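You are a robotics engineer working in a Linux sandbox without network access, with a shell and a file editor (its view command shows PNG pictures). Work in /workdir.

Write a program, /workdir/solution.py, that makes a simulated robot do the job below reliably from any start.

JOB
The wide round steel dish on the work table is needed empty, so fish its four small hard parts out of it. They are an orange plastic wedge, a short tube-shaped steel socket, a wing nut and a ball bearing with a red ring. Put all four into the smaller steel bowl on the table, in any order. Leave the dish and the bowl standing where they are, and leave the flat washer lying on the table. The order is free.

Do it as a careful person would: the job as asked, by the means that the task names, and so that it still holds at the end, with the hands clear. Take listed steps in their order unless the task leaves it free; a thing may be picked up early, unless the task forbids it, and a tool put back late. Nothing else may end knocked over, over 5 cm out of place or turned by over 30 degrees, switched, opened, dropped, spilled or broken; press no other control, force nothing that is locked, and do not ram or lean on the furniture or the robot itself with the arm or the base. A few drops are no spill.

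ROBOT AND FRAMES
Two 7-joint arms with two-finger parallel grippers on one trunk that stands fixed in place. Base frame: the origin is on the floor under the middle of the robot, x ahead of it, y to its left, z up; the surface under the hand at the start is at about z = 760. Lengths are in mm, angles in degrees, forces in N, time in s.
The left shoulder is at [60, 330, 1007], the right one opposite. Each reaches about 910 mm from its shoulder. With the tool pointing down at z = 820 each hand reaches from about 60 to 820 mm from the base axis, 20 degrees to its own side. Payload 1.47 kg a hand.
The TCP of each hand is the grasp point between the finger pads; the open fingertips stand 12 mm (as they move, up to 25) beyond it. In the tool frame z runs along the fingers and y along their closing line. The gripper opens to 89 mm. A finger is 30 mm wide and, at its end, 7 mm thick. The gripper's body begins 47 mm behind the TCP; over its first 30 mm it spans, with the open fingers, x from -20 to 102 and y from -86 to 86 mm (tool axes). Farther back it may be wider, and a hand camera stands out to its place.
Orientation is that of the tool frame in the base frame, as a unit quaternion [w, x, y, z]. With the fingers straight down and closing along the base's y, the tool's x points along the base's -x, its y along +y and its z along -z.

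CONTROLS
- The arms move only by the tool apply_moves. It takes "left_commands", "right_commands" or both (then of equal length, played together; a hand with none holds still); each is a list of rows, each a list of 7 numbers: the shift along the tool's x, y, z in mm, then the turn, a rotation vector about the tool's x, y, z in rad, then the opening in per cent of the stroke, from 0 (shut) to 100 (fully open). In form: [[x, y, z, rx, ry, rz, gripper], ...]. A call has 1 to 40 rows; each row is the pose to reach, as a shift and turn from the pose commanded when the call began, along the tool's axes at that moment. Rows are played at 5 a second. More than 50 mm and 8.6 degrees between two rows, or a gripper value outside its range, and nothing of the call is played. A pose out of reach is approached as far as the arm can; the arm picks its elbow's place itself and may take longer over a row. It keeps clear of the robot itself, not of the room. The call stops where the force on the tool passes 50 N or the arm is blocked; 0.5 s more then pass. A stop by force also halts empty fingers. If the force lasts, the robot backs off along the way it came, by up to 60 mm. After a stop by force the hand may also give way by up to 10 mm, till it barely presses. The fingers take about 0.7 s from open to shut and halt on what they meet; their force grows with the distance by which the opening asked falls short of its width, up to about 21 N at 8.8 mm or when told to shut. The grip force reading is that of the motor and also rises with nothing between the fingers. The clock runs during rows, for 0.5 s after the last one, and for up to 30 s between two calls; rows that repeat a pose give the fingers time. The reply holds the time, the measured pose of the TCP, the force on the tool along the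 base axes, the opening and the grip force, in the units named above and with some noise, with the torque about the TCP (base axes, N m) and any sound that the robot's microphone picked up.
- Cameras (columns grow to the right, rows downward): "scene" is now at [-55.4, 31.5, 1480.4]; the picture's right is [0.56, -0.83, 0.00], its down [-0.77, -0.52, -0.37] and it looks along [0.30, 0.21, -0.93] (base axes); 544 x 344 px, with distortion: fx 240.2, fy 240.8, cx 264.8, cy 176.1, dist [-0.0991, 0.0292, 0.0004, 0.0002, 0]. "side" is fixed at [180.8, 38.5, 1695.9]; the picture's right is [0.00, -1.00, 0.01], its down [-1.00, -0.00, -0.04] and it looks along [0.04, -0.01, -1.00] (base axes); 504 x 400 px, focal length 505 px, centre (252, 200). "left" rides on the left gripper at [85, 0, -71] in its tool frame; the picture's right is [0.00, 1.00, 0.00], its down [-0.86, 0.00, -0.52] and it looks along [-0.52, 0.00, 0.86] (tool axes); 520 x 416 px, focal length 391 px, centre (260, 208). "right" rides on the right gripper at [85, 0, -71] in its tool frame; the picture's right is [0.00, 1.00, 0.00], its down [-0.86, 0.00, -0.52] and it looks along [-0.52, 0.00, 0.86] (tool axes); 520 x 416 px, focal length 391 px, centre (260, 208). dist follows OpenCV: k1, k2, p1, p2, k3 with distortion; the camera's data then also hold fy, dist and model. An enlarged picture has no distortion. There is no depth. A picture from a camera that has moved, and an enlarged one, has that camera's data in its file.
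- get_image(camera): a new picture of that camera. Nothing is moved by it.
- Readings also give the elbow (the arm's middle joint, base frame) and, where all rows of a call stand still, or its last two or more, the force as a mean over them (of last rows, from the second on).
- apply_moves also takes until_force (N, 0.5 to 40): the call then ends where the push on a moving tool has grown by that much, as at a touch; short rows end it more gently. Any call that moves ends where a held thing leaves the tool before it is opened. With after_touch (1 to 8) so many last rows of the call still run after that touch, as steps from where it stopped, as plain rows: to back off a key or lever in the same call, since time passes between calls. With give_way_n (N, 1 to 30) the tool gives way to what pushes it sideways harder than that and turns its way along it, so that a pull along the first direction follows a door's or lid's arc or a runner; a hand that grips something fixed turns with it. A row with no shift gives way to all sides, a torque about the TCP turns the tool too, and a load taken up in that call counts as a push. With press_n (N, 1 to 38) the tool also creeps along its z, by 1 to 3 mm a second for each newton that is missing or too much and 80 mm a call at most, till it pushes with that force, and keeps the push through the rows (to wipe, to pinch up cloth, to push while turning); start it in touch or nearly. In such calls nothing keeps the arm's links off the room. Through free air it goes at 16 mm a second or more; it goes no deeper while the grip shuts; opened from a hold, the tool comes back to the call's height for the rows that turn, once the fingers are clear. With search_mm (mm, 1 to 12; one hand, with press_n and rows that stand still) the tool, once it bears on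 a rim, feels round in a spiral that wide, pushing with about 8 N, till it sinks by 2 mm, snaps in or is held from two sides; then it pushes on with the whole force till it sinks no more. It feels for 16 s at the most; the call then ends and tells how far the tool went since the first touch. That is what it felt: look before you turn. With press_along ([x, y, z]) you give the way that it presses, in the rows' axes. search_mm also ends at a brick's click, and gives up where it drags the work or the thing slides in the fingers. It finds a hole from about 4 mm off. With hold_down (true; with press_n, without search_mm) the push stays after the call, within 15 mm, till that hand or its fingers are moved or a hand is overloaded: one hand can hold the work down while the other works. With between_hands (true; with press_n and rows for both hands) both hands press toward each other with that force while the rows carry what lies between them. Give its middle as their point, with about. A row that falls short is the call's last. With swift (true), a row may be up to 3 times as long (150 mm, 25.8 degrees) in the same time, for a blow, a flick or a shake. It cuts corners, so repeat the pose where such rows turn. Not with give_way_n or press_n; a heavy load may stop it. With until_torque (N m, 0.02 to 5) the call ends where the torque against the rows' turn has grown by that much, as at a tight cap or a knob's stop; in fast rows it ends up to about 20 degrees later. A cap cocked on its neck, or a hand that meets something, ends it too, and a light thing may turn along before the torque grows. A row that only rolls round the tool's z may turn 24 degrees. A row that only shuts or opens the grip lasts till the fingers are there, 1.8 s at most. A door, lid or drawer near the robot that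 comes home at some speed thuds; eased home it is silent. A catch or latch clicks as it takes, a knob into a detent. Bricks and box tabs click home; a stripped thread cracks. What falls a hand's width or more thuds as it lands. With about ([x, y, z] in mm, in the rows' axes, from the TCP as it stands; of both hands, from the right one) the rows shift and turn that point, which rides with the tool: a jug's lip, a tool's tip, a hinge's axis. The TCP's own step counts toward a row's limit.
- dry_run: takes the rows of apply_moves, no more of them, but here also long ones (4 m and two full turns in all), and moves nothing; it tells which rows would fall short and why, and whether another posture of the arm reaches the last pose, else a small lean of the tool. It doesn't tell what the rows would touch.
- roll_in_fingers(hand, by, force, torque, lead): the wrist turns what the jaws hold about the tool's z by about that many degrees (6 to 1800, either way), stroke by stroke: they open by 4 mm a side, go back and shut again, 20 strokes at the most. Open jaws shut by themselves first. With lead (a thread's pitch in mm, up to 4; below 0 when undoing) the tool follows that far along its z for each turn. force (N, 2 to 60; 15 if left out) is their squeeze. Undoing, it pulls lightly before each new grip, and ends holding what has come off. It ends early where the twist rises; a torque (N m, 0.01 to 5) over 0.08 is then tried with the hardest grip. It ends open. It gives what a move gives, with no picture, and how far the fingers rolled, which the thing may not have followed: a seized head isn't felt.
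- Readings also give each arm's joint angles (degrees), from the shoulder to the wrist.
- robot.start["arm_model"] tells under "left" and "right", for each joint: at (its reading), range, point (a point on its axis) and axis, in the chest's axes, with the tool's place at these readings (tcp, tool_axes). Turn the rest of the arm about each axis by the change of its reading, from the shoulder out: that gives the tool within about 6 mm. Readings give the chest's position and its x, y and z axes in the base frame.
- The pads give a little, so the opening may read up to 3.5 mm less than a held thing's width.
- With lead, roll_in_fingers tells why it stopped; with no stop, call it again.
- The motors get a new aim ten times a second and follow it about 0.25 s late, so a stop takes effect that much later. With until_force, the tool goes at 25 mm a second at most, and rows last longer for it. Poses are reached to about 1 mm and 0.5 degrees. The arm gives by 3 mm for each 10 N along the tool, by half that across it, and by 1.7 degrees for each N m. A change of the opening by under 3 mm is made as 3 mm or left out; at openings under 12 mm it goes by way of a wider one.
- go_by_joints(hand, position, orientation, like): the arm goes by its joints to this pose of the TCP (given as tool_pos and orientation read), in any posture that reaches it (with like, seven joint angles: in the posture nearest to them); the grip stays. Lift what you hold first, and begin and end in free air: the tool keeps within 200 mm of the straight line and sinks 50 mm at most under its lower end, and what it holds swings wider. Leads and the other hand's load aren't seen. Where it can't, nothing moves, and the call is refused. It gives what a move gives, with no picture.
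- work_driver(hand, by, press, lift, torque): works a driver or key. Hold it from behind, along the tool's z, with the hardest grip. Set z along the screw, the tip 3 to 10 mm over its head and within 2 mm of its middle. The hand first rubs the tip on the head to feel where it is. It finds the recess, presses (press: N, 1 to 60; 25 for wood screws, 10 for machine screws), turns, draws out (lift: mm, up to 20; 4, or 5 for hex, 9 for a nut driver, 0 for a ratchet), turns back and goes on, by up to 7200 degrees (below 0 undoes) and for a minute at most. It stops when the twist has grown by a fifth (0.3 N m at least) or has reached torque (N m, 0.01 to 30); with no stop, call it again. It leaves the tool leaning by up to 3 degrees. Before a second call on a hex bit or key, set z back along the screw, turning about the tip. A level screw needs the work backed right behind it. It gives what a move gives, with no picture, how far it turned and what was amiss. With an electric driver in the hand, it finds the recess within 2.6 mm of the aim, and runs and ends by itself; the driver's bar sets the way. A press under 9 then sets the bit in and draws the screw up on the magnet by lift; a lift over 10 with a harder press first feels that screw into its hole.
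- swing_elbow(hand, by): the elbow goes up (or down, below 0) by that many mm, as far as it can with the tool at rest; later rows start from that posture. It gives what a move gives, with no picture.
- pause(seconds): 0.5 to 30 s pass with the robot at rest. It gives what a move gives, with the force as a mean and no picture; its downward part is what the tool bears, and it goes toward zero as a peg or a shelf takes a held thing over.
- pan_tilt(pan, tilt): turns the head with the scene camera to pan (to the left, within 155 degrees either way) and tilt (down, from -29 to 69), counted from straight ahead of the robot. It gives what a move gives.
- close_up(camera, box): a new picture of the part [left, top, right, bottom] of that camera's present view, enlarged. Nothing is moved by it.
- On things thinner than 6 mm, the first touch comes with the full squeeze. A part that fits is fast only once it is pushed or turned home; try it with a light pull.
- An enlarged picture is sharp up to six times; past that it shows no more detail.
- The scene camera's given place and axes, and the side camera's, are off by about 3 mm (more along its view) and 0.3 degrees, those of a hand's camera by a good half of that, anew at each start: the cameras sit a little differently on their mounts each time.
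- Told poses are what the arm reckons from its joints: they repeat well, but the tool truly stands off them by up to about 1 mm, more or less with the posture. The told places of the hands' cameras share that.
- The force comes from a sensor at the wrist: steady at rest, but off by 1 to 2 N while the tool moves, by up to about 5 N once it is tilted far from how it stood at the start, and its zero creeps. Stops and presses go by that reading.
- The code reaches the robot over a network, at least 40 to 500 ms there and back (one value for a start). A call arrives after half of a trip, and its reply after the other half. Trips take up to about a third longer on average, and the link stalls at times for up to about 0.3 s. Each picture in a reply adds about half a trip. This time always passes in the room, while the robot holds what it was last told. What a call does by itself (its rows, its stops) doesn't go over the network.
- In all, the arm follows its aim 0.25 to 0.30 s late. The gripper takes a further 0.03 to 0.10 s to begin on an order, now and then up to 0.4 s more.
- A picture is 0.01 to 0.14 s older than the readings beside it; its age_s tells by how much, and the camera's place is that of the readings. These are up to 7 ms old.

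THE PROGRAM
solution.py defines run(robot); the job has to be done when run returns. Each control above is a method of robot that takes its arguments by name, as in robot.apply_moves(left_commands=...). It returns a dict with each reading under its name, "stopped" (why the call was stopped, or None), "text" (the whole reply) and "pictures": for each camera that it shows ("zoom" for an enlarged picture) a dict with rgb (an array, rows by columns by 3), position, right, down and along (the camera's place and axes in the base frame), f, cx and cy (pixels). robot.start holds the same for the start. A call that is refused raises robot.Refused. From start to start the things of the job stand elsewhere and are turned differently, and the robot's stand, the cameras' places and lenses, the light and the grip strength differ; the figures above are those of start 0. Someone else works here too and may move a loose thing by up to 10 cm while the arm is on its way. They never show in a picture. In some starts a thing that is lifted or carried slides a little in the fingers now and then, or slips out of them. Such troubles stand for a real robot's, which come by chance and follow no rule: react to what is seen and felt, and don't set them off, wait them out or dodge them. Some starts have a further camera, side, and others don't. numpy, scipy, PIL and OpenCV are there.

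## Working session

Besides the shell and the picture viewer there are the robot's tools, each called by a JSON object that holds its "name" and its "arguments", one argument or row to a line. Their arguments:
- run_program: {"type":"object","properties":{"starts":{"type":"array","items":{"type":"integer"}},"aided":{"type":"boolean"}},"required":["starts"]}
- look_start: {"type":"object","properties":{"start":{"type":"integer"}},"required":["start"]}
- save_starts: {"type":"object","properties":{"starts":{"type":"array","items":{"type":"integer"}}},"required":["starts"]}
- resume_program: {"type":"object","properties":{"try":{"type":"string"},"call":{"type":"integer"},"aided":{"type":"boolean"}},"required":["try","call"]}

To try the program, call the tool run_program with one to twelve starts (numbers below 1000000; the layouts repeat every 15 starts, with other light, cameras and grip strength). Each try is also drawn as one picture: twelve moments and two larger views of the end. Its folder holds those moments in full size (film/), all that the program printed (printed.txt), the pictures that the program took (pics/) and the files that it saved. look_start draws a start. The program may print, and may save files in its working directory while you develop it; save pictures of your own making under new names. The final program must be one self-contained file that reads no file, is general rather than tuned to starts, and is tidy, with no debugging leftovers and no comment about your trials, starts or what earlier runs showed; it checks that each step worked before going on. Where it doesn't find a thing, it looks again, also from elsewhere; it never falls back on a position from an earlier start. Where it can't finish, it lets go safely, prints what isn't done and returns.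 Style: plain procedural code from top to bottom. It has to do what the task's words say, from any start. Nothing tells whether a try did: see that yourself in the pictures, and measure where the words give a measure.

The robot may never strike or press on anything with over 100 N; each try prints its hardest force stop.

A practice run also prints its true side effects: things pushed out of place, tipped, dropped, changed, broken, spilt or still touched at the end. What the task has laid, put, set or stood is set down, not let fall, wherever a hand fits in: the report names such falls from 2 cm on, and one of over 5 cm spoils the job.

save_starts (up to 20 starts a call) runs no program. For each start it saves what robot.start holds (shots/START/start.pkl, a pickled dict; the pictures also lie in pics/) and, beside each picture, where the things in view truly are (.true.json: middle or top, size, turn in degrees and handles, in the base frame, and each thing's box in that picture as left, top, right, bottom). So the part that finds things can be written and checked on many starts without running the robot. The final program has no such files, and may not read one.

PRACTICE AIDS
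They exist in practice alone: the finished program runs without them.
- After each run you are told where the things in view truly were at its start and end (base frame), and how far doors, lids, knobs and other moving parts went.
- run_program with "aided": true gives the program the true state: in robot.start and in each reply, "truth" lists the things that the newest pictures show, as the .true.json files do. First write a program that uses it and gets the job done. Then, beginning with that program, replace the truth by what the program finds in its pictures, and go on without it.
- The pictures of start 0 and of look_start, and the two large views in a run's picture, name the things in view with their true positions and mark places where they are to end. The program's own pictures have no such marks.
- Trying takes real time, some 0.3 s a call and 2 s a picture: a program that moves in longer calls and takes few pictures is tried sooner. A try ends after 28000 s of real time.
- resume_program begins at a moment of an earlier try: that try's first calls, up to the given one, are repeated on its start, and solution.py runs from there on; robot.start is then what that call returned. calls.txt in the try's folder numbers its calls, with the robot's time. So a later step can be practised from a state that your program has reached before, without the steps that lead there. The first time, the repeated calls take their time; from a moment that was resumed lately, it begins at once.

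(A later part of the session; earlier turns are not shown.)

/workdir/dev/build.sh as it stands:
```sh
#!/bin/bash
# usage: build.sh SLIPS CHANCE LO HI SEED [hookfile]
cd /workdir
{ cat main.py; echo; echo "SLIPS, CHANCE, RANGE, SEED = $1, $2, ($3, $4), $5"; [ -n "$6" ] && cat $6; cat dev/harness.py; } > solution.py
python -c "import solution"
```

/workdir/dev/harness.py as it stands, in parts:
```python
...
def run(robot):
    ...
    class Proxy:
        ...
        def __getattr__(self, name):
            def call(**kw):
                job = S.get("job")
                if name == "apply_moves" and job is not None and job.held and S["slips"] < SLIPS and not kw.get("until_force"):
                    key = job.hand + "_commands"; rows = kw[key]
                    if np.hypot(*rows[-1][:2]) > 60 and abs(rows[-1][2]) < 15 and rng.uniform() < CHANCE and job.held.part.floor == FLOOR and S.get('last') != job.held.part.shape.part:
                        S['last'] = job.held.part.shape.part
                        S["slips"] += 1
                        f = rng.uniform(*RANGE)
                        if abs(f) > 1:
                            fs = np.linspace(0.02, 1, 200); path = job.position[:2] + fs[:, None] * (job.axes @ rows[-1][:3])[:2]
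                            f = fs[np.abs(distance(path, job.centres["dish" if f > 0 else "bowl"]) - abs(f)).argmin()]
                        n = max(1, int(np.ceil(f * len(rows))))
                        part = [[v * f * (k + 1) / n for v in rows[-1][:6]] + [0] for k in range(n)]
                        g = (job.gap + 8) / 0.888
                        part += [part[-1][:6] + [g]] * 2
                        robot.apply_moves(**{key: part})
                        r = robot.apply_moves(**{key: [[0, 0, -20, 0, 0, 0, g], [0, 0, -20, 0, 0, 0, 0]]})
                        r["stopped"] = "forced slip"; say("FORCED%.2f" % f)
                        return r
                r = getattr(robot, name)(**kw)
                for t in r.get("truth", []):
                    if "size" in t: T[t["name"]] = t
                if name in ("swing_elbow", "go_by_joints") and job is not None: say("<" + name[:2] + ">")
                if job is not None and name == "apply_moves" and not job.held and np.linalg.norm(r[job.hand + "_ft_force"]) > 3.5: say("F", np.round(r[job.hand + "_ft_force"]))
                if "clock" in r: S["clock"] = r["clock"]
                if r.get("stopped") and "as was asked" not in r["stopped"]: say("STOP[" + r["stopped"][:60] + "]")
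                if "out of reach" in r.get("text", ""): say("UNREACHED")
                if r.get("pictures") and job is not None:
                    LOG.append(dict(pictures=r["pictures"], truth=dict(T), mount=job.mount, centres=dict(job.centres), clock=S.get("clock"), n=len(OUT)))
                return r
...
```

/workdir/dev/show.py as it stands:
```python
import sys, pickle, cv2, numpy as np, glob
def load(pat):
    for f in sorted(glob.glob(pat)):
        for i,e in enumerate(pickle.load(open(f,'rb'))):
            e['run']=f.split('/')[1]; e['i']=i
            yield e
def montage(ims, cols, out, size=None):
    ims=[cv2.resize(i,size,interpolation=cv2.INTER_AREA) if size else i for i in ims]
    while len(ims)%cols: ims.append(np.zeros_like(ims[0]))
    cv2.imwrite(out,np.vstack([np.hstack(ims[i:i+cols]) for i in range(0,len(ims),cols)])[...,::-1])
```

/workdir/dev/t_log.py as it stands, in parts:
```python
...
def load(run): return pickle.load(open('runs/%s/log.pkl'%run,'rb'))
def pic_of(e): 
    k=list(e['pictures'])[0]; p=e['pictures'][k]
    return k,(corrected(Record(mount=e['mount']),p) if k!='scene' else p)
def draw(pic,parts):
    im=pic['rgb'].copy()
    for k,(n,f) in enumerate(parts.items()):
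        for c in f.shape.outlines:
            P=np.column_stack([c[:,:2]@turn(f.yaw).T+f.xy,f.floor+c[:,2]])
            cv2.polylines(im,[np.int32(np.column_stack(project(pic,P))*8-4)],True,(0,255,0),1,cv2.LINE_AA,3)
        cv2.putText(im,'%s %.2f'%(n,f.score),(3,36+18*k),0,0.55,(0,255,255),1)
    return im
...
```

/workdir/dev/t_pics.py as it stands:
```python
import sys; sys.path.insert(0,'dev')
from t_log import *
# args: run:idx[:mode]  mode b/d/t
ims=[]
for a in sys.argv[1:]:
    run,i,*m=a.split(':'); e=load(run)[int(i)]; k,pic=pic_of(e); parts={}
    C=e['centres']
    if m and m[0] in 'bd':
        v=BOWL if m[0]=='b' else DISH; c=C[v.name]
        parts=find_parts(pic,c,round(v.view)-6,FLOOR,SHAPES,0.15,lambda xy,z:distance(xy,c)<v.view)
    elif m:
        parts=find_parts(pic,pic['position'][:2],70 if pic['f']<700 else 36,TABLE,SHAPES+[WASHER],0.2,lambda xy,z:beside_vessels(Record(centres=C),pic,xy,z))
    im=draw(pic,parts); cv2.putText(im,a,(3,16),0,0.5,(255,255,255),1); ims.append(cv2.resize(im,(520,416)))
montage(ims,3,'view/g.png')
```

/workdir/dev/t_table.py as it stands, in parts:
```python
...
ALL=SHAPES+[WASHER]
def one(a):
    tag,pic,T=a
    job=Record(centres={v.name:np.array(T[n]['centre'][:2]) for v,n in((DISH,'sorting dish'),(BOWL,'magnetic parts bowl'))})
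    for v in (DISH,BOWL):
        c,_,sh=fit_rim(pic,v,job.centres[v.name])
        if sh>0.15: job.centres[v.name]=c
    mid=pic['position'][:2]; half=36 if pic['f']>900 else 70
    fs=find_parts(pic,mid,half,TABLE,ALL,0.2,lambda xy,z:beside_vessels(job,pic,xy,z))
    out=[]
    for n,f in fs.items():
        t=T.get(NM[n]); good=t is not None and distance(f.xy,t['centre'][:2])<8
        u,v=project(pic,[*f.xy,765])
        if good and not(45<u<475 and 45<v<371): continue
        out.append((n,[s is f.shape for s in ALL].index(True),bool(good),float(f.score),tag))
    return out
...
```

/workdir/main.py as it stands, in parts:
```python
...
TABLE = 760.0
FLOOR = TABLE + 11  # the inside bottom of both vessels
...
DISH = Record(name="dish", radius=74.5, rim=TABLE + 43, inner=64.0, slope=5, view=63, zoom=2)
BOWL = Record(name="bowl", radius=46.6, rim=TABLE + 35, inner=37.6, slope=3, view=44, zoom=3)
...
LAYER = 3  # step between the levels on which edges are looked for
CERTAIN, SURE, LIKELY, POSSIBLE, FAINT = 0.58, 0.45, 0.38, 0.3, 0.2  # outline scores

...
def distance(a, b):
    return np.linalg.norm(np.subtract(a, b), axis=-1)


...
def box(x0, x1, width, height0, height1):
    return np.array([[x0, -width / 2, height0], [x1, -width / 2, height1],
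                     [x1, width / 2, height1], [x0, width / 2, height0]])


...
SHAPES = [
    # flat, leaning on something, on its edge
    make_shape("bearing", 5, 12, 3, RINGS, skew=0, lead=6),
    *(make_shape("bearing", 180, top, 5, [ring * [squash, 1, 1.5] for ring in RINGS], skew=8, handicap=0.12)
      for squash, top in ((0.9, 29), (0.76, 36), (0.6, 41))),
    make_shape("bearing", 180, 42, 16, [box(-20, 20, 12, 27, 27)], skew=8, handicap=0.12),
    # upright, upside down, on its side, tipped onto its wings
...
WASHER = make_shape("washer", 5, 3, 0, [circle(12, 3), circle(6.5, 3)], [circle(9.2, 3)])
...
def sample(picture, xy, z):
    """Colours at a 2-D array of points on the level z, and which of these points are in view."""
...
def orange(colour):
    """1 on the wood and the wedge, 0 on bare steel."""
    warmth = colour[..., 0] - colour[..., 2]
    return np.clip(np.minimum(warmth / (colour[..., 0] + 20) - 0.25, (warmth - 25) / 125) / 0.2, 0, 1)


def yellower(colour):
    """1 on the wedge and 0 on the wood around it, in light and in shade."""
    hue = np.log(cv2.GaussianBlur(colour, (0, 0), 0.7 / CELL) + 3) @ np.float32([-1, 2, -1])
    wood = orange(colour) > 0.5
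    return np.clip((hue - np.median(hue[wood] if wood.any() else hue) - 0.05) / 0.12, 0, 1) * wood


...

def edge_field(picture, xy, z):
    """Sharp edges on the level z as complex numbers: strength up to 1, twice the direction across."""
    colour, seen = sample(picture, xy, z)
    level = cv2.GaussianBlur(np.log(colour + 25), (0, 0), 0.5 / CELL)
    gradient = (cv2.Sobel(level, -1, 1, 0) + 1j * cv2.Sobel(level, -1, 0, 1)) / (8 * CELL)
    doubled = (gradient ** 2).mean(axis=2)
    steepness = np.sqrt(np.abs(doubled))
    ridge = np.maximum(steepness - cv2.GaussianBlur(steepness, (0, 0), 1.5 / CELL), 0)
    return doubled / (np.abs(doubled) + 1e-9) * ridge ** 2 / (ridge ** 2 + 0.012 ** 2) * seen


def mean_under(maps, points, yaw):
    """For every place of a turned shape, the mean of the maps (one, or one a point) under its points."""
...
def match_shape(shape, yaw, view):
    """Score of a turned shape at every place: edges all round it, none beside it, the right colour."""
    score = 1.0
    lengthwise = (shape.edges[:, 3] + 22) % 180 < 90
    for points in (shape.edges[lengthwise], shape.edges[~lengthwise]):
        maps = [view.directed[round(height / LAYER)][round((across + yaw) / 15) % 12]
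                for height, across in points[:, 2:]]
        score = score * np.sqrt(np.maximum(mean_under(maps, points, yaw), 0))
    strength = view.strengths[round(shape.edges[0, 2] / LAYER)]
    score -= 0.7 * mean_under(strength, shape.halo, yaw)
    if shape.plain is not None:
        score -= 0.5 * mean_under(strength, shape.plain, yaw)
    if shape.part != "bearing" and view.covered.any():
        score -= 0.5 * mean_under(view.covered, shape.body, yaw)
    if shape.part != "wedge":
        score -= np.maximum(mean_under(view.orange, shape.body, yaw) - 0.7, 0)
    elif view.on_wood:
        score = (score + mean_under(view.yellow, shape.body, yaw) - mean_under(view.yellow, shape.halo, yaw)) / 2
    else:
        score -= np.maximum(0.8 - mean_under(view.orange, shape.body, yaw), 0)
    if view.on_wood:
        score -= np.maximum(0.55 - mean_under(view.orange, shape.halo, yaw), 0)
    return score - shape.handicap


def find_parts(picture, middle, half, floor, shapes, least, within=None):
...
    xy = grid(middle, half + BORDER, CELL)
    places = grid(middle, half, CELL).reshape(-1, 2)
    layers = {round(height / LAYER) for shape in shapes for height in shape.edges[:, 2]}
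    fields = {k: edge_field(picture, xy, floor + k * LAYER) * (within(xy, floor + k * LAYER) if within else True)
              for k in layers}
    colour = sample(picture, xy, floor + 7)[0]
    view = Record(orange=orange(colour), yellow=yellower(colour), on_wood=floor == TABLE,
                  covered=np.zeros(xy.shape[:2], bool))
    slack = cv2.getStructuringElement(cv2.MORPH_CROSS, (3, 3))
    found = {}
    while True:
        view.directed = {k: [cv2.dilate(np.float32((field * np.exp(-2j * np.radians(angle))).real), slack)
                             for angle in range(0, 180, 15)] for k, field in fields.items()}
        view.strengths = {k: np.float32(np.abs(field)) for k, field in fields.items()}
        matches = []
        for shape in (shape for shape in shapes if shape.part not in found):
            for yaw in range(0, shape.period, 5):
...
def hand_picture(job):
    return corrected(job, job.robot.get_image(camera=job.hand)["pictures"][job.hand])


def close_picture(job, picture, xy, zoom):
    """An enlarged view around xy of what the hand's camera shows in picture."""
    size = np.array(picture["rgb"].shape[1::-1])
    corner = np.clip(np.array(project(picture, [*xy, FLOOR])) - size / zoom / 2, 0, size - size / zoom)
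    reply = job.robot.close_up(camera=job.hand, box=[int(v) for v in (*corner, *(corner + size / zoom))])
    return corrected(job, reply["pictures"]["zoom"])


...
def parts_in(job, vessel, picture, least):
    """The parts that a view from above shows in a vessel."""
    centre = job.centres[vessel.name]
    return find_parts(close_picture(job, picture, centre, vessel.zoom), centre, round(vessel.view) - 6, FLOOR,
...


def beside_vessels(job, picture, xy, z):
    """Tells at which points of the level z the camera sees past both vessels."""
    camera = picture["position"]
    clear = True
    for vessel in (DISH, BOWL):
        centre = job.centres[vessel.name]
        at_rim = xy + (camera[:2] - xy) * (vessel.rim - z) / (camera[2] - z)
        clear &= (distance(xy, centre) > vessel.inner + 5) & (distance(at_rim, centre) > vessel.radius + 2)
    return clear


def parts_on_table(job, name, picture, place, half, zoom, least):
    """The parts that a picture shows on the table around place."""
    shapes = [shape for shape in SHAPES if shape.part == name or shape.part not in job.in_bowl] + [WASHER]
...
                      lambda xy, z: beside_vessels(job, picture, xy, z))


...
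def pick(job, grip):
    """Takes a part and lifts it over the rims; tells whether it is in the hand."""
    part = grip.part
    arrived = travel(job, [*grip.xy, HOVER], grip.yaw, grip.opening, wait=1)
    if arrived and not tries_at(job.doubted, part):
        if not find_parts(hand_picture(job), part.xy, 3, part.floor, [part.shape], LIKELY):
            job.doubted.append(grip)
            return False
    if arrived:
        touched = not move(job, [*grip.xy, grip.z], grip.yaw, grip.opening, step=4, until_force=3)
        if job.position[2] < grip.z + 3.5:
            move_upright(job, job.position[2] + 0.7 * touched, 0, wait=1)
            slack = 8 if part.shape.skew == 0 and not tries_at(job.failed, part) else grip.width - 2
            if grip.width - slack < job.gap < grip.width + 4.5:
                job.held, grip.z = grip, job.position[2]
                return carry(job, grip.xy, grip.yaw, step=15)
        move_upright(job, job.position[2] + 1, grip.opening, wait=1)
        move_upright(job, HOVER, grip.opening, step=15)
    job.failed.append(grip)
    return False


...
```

{"name": "run_program", "arguments": {
  "starts": [1,4,7],
  "aided": true
}}

```text
start 1: the program ran to its end; ended at 428 s after 224 calls; force stops 0; side effects: none; picture: runs/011_start1/film.png
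truly, at the start (base frame, mm): printed wedge middle [344.0, -198.0, 775.0], turned -90.0 degrees; magnetic parts bowl middle [336.0, 229.0, 777.0], turned 35.0 degrees; socket middle [398.0, -199.0, 785.0], turned -90.0 degrees; wing nut middle [342.0, -145.0, 781.0], turned -90.0 degrees; ball bearing middle [394.0, -145.0, 777.0], turned -90.0 degrees; cycle key middle [518.0, -336.0, 820.0], slid to -0.0 (shut 0.0, open 3.0); close key middle [518.0, -303.0, 820.0], slid to -0.0 (shut 0.0, open 3.0); mode switch middle [520.0, -376.0, 823.0], slid to 0.0 (shut 0.0, open 16.0); open key middle [518.0, -270.0, 820.0], slid to -0.0 (shut 0.0, open 3.0); kitchen scale tare button middle [514.0, 215.0, 779.0], slid to -0.0 (shut 0.0, open 2.0); motor plug middle [611.0, 90.0, 768.0], turned -90.0 degrees; driver power switch middle [562.0, -376.0, 823.0], slid to 0.0 (shut 0.0, open 16.0); claw driver middle [540.0, -330.0, 788.0], turned -90.0 degrees; washer middle [330.0, -391.0, 761.0], turned -90.0 degrees; sorting dish middle [370.0, -171.0, 781.0], turned -90.0 degrees; kitchen scale middle [600.0, 270.0, 769.0], turned -90.0 degrees
truly, at the end (base frame, mm): printed wedge middle [325.0, 249.0, 774.0], turned -65.0 degrees; magnetic parts bowl middle [335.0, 228.0, 777.0], turned 38.0 degrees; socket middle [319.0, 212.0, 785.0], turned 52.0 degrees; wing nut middle [353.0, 209.0, 781.0], turned -101.0 degrees; ball bearing middle [340.0, 243.0, 781.0], turned -80.0 degrees; kitchen scale middle [600.0, 270.0, 769.0], turned -90.0 degrees; washer middle [330.0, -391.0, 761.0], turned -90.0 degrees; mode switch middle [520.0, -376.0, 823.0], slid to 0.0 (shut 0.0, open 16.0); cycle key middle [518.0, -336.0, 820.0], slid to -0.0 (shut 0.0, open 3.0);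 driver power switch middle [562.0, -376.0, 823.0], slid to 0.0 (shut 0.0, open 16.0); close key middle [518.0, -303.0, 820.0], slid to -0.0 (shut 0.0, open 3.0); steel base plate middle [523.0, -522.0, 766.0], turned -90.0 degrees; open key middle [518.0, -270.0, 820.0], slid to -0.0 (shut 0.0, open 3.0); claw driver middle [540.0, -330.0, 788.0], turned -90.0 degrees; microfibre cloth middle [721.0, 569.0, 763.0], its own corners [[556.0, 738.0, 764.0], [553.0, 415.0, 763.0], [876.0, 406.0, 764.0], [879.0, 730.0, 763.0]], 100% lying open; sorting dish middle [370.0, -173.0, 781.0], turned -89.0 degrees
truly, parts that move: cycle key slides from 0 (shut) to 3 (open) mm: -0 at the start, -0 to -0 on the way, -0 at the end; close key slides from 0 (shut) to 3 (open) mm: -0 at the start, -0 to -0 on the way, -0 at the end; mode switch slides from 0 (shut) to 16 (open) mm: 0 at the start, 0 to 0 on the way, 0 at the end; open key slides from 0 (shut) to 3 (open) mm: -0 at the start, -0 to -0 on the way, -0 at the end; kitchen scale tare button slides from 0 (shut) to 2 (open) mm: -0 at the start, -0 to -0 on the way, -0 at the end; driver power switch slides from 0 (shut) to 16 (open) mm: 0 at the start, 0 to 0 on the way, 0 at the end
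All four parts are in the bowl.
<go> <go> <go> left scene 2.2 2.2 mount [-0.   0.5 -1. ] <sw> UNREACHED 
  bearing #0 D s0.89 e0.3 t0 m5.6 o-6 gap41.6 FORCED0.09 
  socket #9 D s0.61 e0.9 t0 m5.5 o0 gap19.1 FORCED0.20 
  socket #9 D s0.58 e1.1 t180 m5.6 o0 doubt <sw> UNREACHED 
  socket #9 D s0.56 e0.7 t180 m5.6 o0 gap18.4 h0/0 
  wing nut #5 D s0.51 e0.9 t0 m4.8 o-4 gap3.2 FORCED0.13 <sw> UNREACHED 
  search wing nut 160 found 
  wing nut #5 T s0.54 e2.1 t35 m1.1 o14 doubt <sw> UNREACHED 
  search wing nut 160 found 
  wing nut #5 T s0.54 e2.1 t35 m1.1 o14 <sw> UNREACHED gap12.4 h-1/0 
  bearing #3 D s0.61 e4.9 t56 m0.3 o-14 doubt 
  wedge #11 D s0.89 e0.7 t0 m4.0 o6 gap16.1 FORCED0.18 <sw> UNREACHED 
  wedge #11 D s0.86 e0.4 t156 m5.6 o0 gap16.1 h-0/0 <sw> UNREACHED 
  bearing #3 D s0.62 e4.7 t56 m0.3 o-14 gap41.2 h23/9 h5/9 <sw> UNREACHED <sw> UNREACHED <sw> UNREACHED <sw> UNREACHED <sw> UNREACHED <sw> UNREACHED <sw> UNREACHED 
  search wedge 160 NONE 
  end {'bearing': (15, 10), 'socket': (22, 14), 'wing nut': (26, 10), 'wedge': (23, 3)} [0.72, 0.68, 0.59] clock 426.6 cpu 105

start 4: the program ran to its end; ended at 319 s after 175 calls; force stops 0; side effects: none; picture: runs/011_start4/film.png
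truly, at the start (base frame, mm): printed wedge middle [382.0, -107.0, 775.0], turned -90.0 degrees; magnetic parts bowl middle [407.0, 96.0, 777.0], turned -89.0 degrees; socket middle [436.0, -108.0, 785.0], turned -90.0 degrees; wing nut middle [380.0, -54.0, 781.0], turned -90.0 degrees; ball bearing middle [432.0, -54.0, 777.0], turned -90.0 degrees; open key middle [518.0, -270.0, 820.0], slid to -0.0 (shut 0.0, open 3.0); close key middle [518.0, -303.0, 820.0], slid to -0.0 (shut 0.0, open 3.0); cycle key middle [518.0, -336.0, 820.0], slid to -0.0 (shut 0.0, open 3.0); mode switch middle [520.0, -376.0, 823.0], slid to 0.0 (shut 0.0, open 16.0); washer middle [368.0, -300.0, 761.0], turned -90.0 degrees; claw driver middle [540.0, -330.0, 788.0], turned -90.0 degrees; driver power switch middle [562.0, -376.0, 823.0], slid to 0.0 (shut 0.0, open 16.0); sorting dish middle [408.0, -80.0, 781.0], turned -90.0 degrees; kitchen scale tare button middle [514.0, 215.0, 779.0], slid to -0.0 (shut 0.0, open 2.0); wooden test cylinder middle [680.0, -255.0, 815.0], turned -90.0 degrees; driver mains cord middle [765.0, -273.0, 917.0]
truly, at the end (base frame, mm): printed wedge middle [430.0, 96.0, 787.0], turned -161.0 degrees; magnetic parts bowl middle [406.0, 93.0, 777.0], turned -90.0 degrees; socket middle [382.0, 96.0, 779.0], turned -166.0 degrees; wing nut middle [404.0, 68.0, 781.0], turned -180.0 degrees; ball bearing middle [419.0, 97.0, 777.0], turned 4.0 degrees; sorting dish middle [408.0, -80.0, 781.0], turned -90.0 degrees; open key middle [518.0, -270.0, 820.0], slid to -0.0 (shut 0.0, open 3.0); motor plug middle [611.0, 90.0, 768.0], turned -90.0 degrees; close key middle [518.0, -303.0, 820.0], slid to -0.0 (shut 0.0, open 3.0); kitchen scale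 tare button middle [514.0, 215.0, 779.0], slid to -0.0 (shut 0.0, open 2.0); washer middle [368.0, -300.0, 761.0], turned -90.0 degrees; motor lead middle [692.0, -56.0, 763.0]; cycle key middle [518.0, -336.0, 820.0], slid to -0.0 (shut 0.0, open 3.0); mode switch middle [520.0, -376.0, 823.0], slid to 0.0 (shut 0.0, open 16.0); claw driver middle [540.0, -330.0, 788.0], turned -90.0 degrees; wooden test cylinder middle [680.0, -255.0, 815.0], turned -90.0 degrees
truly, parts that move: open key slides from 0 (shut) to 3 (open) mm: -0 at the start, -0 to -0 on the way, -0 at the end; close key slides from 0 (shut) to 3 (open) mm: -0 at the start, -0 to -0 on the way, -0 at the end; cycle key slides from 0 (shut) to 3 (open) mm: -0 at the start, -0 to -0 on the way, -0 at the end; mode switch slides from 0 (shut) to 16 (open) mm: 0 at the start, 0 to 0 on the way, 0 at the end; driver power switch slides from 0 (shut) to 16 (open) mm: 0 at the start, 0 to 0 on the way, 0 at the end; kitchen scale tare button slides from 0 (shut) to 2 (open) mm: -0 at the start, -0 to -0 on the way, -0 at the end
All four parts are in the bowl.
<go> <go> <go> left scene 4.0 7.3 mount [-1.3  2.1 -0.8] <sw> UNREACHED <sw> UNREACHED 
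  bearing #0 D s0.83 e1.0 t0 m5.6 o-6 <sw> UNREACHED gap41.6 FORCED0.30 <sw> UNREACHED 
  search bearing 160 found 
  bearing #0 T s0.88 e0.9 t180 m5.6 o-6 gap41.6 h-0/0 
  socket #9 D s0.69 e1.5 t0 m5.5 o0 gap19.2 FORCED0.58 
  search socket 160 found 
  socket #10 T s0.62 e1.0 t90 m5.1 o2 doubt 
  search socket 160 found 
  socket #10 T s0.63 e1.7 t90 m5.1 o2 gap19.6 h8/10 
  wing nut #5 D s0.68 e1.7 t0 m4.8 o-4 gap12.4 FORCED0.36 
  search wing nut 160 found 
  wing nut #5 T s0.63 e1.3 t0 m5.6 o0 gap12.4 h13/16 
  wedge #11 D s0.90 e0.6 t0 m4.7 o4 gap16.0 FORCED0.42 <sw> UNREACHED 
  wedge #11 D s0.88 e0.8 t0 m5.1 o-2 gap16.0 h12/12 
  end {'bearing': (13, 6), 'socket': (24, 8), 'wing nut': (25, 10), 'wedge': (24, 16)} [0.72, 0.59, 0.58, 0.61] clock 318.3 cpu 85

start 7: the program ran to its end; ended at 272 s after 172 calls; force stops 0; side effects: none; picture: runs/011_start7/film.png
truly, at the start (base frame, mm): printed wedge middle [394.0, -282.0, 775.0], turned -90.0 degrees; magnetic parts bowl middle [322.0, -41.0, 777.0], turned -129.0 degrees; socket middle [448.0, -283.0, 785.0], turned -90.0 degrees; wing nut middle [392.0, -229.0, 781.0], turned -90.0 degrees; ball bearing middle [444.0, -229.0, 777.0], turned -90.0 degrees; open key middle [568.0, -270.0, 820.0], slid to -0.0 (shut 0.0, open 3.0); sorting dish middle [420.0, -255.0, 781.0], turned -90.0 degrees; motor plug middle [661.0, 90.0, 768.0], turned -90.0 degrees; close key middle [568.0, -303.0, 820.0], slid to -0.0 (shut 0.0, open 3.0); kitchen scale tare button middle [564.0, 215.0, 779.0], slid to -0.0 (shut 0.0, open 2.0); washer middle [380.0, -475.0, 761.0], turned -90.0 degrees; motor lead middle [742.0, -56.0, 763.0]; cycle key middle [568.0, -336.0, 820.0], slid to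 -0.0 (shut 0.0, open 3.0); mode switch middle [570.0, -376.0, 823.0], slid to 0.0 (shut 0.0, open 16.0); claw driver middle [590.0, -330.0, 788.0], turned -90.0 degrees; wooden test cylinder middle [730.0, -255.0, 815.0], turned -90.0 degrees
truly, at the end (base frame, mm): printed wedge middle [339.0, -57.0, 787.0], turned -21.0 degrees; magnetic parts bowl middle [320.0, -41.0, 777.0], turned -130.0 degrees; socket middle [303.0, -60.0, 785.0], turned 171.0 degrees; wing nut middle [304.0, -27.0, 781.0], turned -120.0 degrees; ball bearing middle [336.0, -49.0, 777.0], turned 109.0 degrees; sorting dish middle [420.0, -255.0, 781.0], turned -90.0 degrees; close key middle [568.0, -303.0, 820.0], slid to -0.0 (shut 0.0, open 3.0); open key middle [568.0, -270.0, 820.0], slid to -0.0 (shut 0.0, open 3.0); cycle key middle [568.0, -336.0, 820.0], slid to -0.0 (shut 0.0, open 3.0); mode switch middle [570.0, -376.0, 823.0], slid to 0.0 (shut 0.0, open 16.0); claw driver middle [590.0, -330.0, 788.0], turned -90.0 degrees; driver power switch middle [612.0, -376.0, 823.0], slid to 0.0 (shut 0.0, open 16.0); washer middle [380.0, -475.0, 761.0], turned -90.0 degrees; steel base plate middle [573.0, -522.0, 766.0], turned -90.0 degrees; wooden test cylinder middle [730.0, -255.0, 815.0], turned -90.0 degrees; driver mains cord middle [815.0, -273.0, 917.0]
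truly, parts that move: open key slides from 0 (shut) to 3 (open) mm: -0 at the start, -0 to -0 on the way, -0 at the end; close key slides from 0 (shut) to 3 (open) mm: -0 at the start, -0 to -0 on the way, -0 at the end; kitchen scale tare button slides from 0 (shut) to 2 (open) mm: -0 at the start, -0 to -0 on the way, -0 at the end; cycle key slides from 0 (shut) to 3 (open) mm: -0 at the start, -0 to -0 on the way, -0 at the end; mode switch slides from 0 (shut) to 16 (open) mm: 0 at the start, 0 to 0 on the way, 0 at the end; driver power switch slides from 0 (shut) to 16 (open) mm: 0 at the start, 0 to 0 on the way, 0 at the end
All four parts are in the bowl.
<go> <go> <go> right scene 6.7 5.0 <sw> UNREACHED <sw> UNREACHED mount [-0.4  0.1 -1.8] <sw> UNREACHED <sw> UNREACHED 
  bearing #0 D s0.89 e1.8 t0 m5.5 o6 gap41.5 FORCED0.26 <sw> UNREACHED <sw> UNREACHED <sw> UNREACHED <sw> UNREACHED 
  search bearing 160 found 
  bearing #0 T s0.85 e0.9 t180 m5.6 o-6 gap41.5 h0/0 <sw> UNREACHED 
  socket #9 D s0.65 e1.6 t0 m5.6 o0 <sw> UNREACHED gap16.7 FORCED0.31 <sw> UNREACHED 
  wing nut #5 D s0.62 e2.0 t0 m4.7 o4 gap12.2 FORCED0.16 <sw> UNREACHED <sw> UNREACHED 
  socket #9 D s0.53 e1.9 t0 m1.5 o8 gap19.0 FORCED0.19 <sw> UNREACHED <sw> UNREACHED <sw> UNREACHED 
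  search socket 160 found 
  socket #9 T s0.70 e1.3 t0 m5.4 o-2 gap16.7 h0/0 <sw> UNREACHED 
  wing nut #5 D s0.64 e2.4 t0 m5.2 o2 <sw> UNREACHED gap12.2 h3/9 <sw> UNREACHED <sw> UNREACHED 
  wedge #11 D s0.95 e1.5 t0 m4.5 o-6 gap16.0 h12/12 <sw> UNREACHED 
  end {'bearing': (17, 6), 'socket': (25, 14), 'wing nut': (21, 10), 'wedge': (24, 16)} [0.74, 0.71, 0.6, 0.54] clock 271.4 cpu 71
```

```bash
cd /workdir && sed -i 's/if "out of reach" in r.get("text", ""):/if name != "swing_elbow" and "out of reach" in r.get("text", ""):/; s/if name in ("swing_elbow", "go_by_joints") and job/if name in ("go_by_joints",) and job/' dev/harness.py; for i in $(seq 55); do [ -s /tmp/t_table.txt ] && break; sleep 10; done; cat /tmp/t_table.txt; pgrep -fa t_table | head -3
```

```text
175 574.1606602668762
bearing 0 26 low 0.80(006_12:32) 0.81(006_13:6) 0.82(008_2:33) 0.83(006_13:30) 0.84(008_2:24) | false 0.23(008_4:358) 0.22(008_4:307) 0.20(008_4:352)
bearing 1 1 low 0.55(006_13:36) | false
bearing 4 0 low | false 0.53(008_4:73) 0.50(008_4:180) 0.50(008_4:277) 0.46(008_4:218)
socket 9 4 low 0.66(008_2:57) 0.69(008_2:48) 0.69(008_2:50) 0.76(008_2:59) | false 0.39(006_14:30) 0.36(008_4:214) 0.34(008_4:205) 0.33(008_4:406)
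socket 10 14 low 0.48(006_13:32) 0.52(006_16:36) 0.54(006_13:30) 0.55(006_11:36) 0.57(006_13:36) | false 0.52(008_4:346) 0.51(008_4:358) 0.51(008_4:348) 0.50(008_4:352)
wedge 11 19 low 0.38(008_4:194) 0.49(008_4:43) 0.54(008_4:41) 0.59(008_4:49) 0.60(006_16:38) | false 0.43(008_4:216) 0.42(006_14:6) 0.40(006_14:30) 0.39(008_4:555)
wedge 12 0 low | false 0.34(008_4:281) 0.24(008_4:251) 0.23(006_14:12) 0.21(008_4:47)
wedge 13 1 low 0.43(008_4:174) | false 0.28(008_4:289) 0.27(008_4:196)
wing nut 5 4 low 0.62(006_12:10) 0.63(006_13:10) 0.74(006_13:30) 0.75(006_13:34) | false 0.24(006_16:6) 0.21(006_12:6) 0.21(006_14:8)
wing nut 6 0 low | false 0.27(008_4:196)
wing nut 7 5 low 0.61(006_16:10) 0.65(006_14:10) 0.66(006_15:10) 0.75(006_15:30) 0.76(006_15:34) | false 0.36(008_4:93) 0.36(008_4:71) 0.35(008_4:91) 0.35(008_4:100)
wing nut 8 2 low 0.53(006_16:12) 0.72(006_11:34) | false 0.35(006_16:30) 0.34(008_4:285) 0.33(008_4:297) 0.33(008_4:49)
```

```bash
cd /workdir && python dev/t_pics.py 008_start4:346:t 008_start4:358:t 008_start4:216:t 008_start4:214:t 008_start4:180:t 008_start4:555:t
```

```text
(no output)
```

View /workdir/view/g.png

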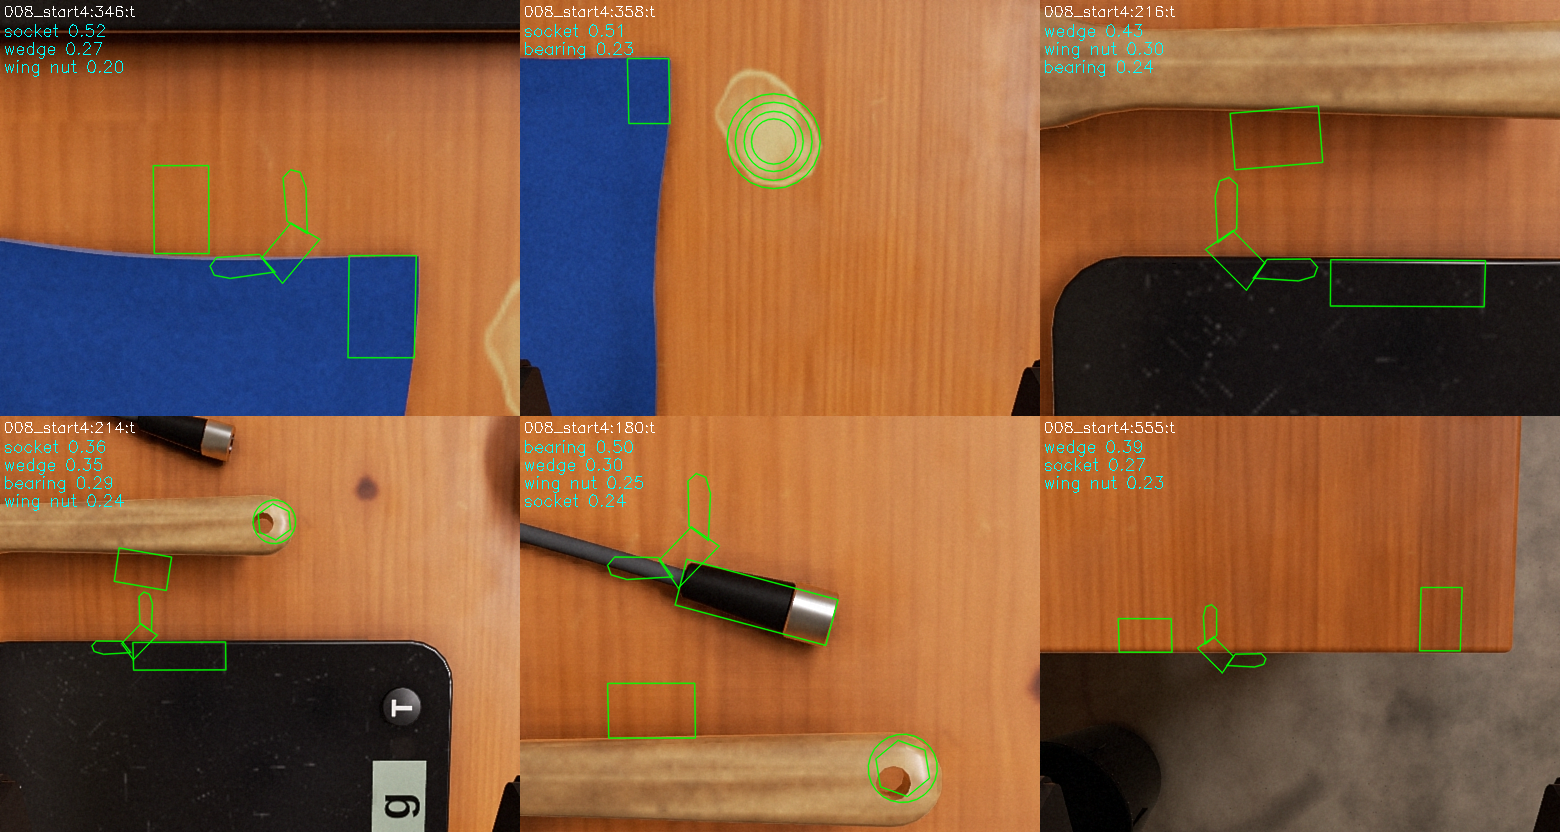

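```bash
cd /workdir && python - <<'E'
s=open('main.py').read()
def rep(a,b):
    global s
    assert s.count(a)==1,(s.count(a),a)
    s=s.replace(a,b)
def between(a,b,new):
    global s
    i=s.index(a); j=s.index(b,i)
    s=s[:i]+new+s[j:]
between('def beside_vessels(','def parts_on_table(','')
rep('def edge_field(','''def in_sight(job, picture, xy, z, floor):
    """Tells at which points of the level z a part can show: in a vessel, or on the table and not behind one."""
    vessels = [(vessel, job.centres[vessel.name]) for vessel in (DISH, BOWL)]
    if floor == FLOOR:
        return np.any([distance(xy, centre) < vessel.view for vessel, centre in vessels], axis=0)
    camera = picture["position"]
    return np.all([(distance(xy + (camera[:2] - xy) * (vessel.rim - z) / (camera[2] - z), centre) > vessel.radius + 2)
                   & (distance(xy, centre) > vessel.inner + 5) for vessel, centre in vessels], axis=0)


def edge_field(''')
rep('''def find_parts(picture, middle, half, floor, shapes, least, within=None):
    """The parts that lie on the level floor around middle, by name; within(xy, z) tells where edges count."""''',
'''def find_parts(job, picture, middle, half, floor, shapes, least):
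    """The parts that lie on the level floor around middle and score more than least, by name."""''')
rep('''    fields = {k: edge_field(picture, xy, floor + k * LAYER) * (within(xy, floor + k * LAYER) if within else True)
              for k in layers}
    colour = sample(picture, xy, floor + 7)[0]
    view = Record(orange=orange(colour), yellow=yellower(colour), on_wood=floor == TABLE,
                  covered=np.zeros(xy.shape[:2], bool))
''','''    fields = {k: edge_field(picture, xy, floor + k * LAYER) * in_sight(job, picture, xy, floor + k * LAYER, floor)
              for k in layers}
    colour = sample(picture, xy, floor + 7)[0]
    view = Record(orange=orange(colour), yellow=yellower(colour), covered=np.zeros(xy.shape[:2], bool),
                  clutter=(1 - orange(colour)) * in_sight(job, picture, xy, floor + 7, floor), on_wood=floor == TABLE)
''')
rep('''        score -= np.maximum(0.55 - mean_under(view.orange, shape.halo, yaw), 0)''',
    '''        score -= np.maximum(mean_under(view.clutter, shape.halo, yaw) - 0.2, 0)''')
rep('''    return find_parts(close_picture(job, picture, centre, vessel.zoom), centre, round(vessel.view) - 6, FLOOR,
                      SHAPES, least, lambda xy, z: distance(xy, centre) < vessel.view)
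''','''    enlarged = close_picture(job, picture, centre, vessel.zoom)
    return find_parts(job, enlarged, centre, vessel.view - 6, FLOOR, SHAPES, least)
''')
rep('''    return find_parts(close_picture(job, picture, place, zoom), place, half, TABLE, shapes, least,
                      lambda xy, z: beside_vessels(job, picture, xy, z))
''','''    return find_parts(job, close_picture(job, picture, place, zoom), place, half, TABLE, shapes, least)
''')
rep('find_parts(hand_picture(job), part.xy','find_parts(job, hand_picture(job), part.xy')
rep('[box(-20, 20, 12, 27, 27)], skew=8, handicap=0.12)','[box(-20, 20, 12, 27, 27)], skew=8, handicap=0.2)')
rep('= 0.58, 0.45,','= 0.52, 0.45,')
open('main.py','w').write(s)
t=open('dev/t_table.py').read()
t=t.replace("find_parts(pic,mid,half,TABLE,ALL,0.2,lambda xy,z:beside_vessels(job,pic,xy,z))","find_parts(job,pic,mid,half,TABLE,ALL,0.3)")
open('dev/t_table.py','w').write(t)
open('dev/t_pics.py','w').write('''import sys; sys.path.insert(0,'dev')
from t_log import *
# args: run:idx[:mode]  mode b/d/t
ims=[]
for a in sys.argv[1:]:
    run,i,*m=a.split(':'); e=load(run)[int(i)]; k,pic=pic_of(e); parts={}
    C=e['centres']; job=Record(centres=C)
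    if m and m[0] in 'bd':
        v=BOWL if m[0]=='b' else DISH
        parts=find_parts(job,pic,C[v.name],v.view-6,FLOOR,SHAPES,0.15)
    elif m:
        parts=find_parts(job,pic,pic['position'][:2],70,TABLE,SHAPES+[WASHER],0.25)
    im=draw(pic,parts); cv2.putText(im,a,(3,16),0,0.5,(255,255,255),1); ims.append(cv2.resize(im,(520,416)))
montage(ims,min(3,len(ims)),'view/g.png')
''')
E
awk 'length>120' main.py; dev/build.sh 4 1.0 60 85 2; (nohup python dev/t_table.py '006_*' '008_*' '011_*' > /tmp/t_table.txt 2>&1 &)
```

```text
(no output)
```

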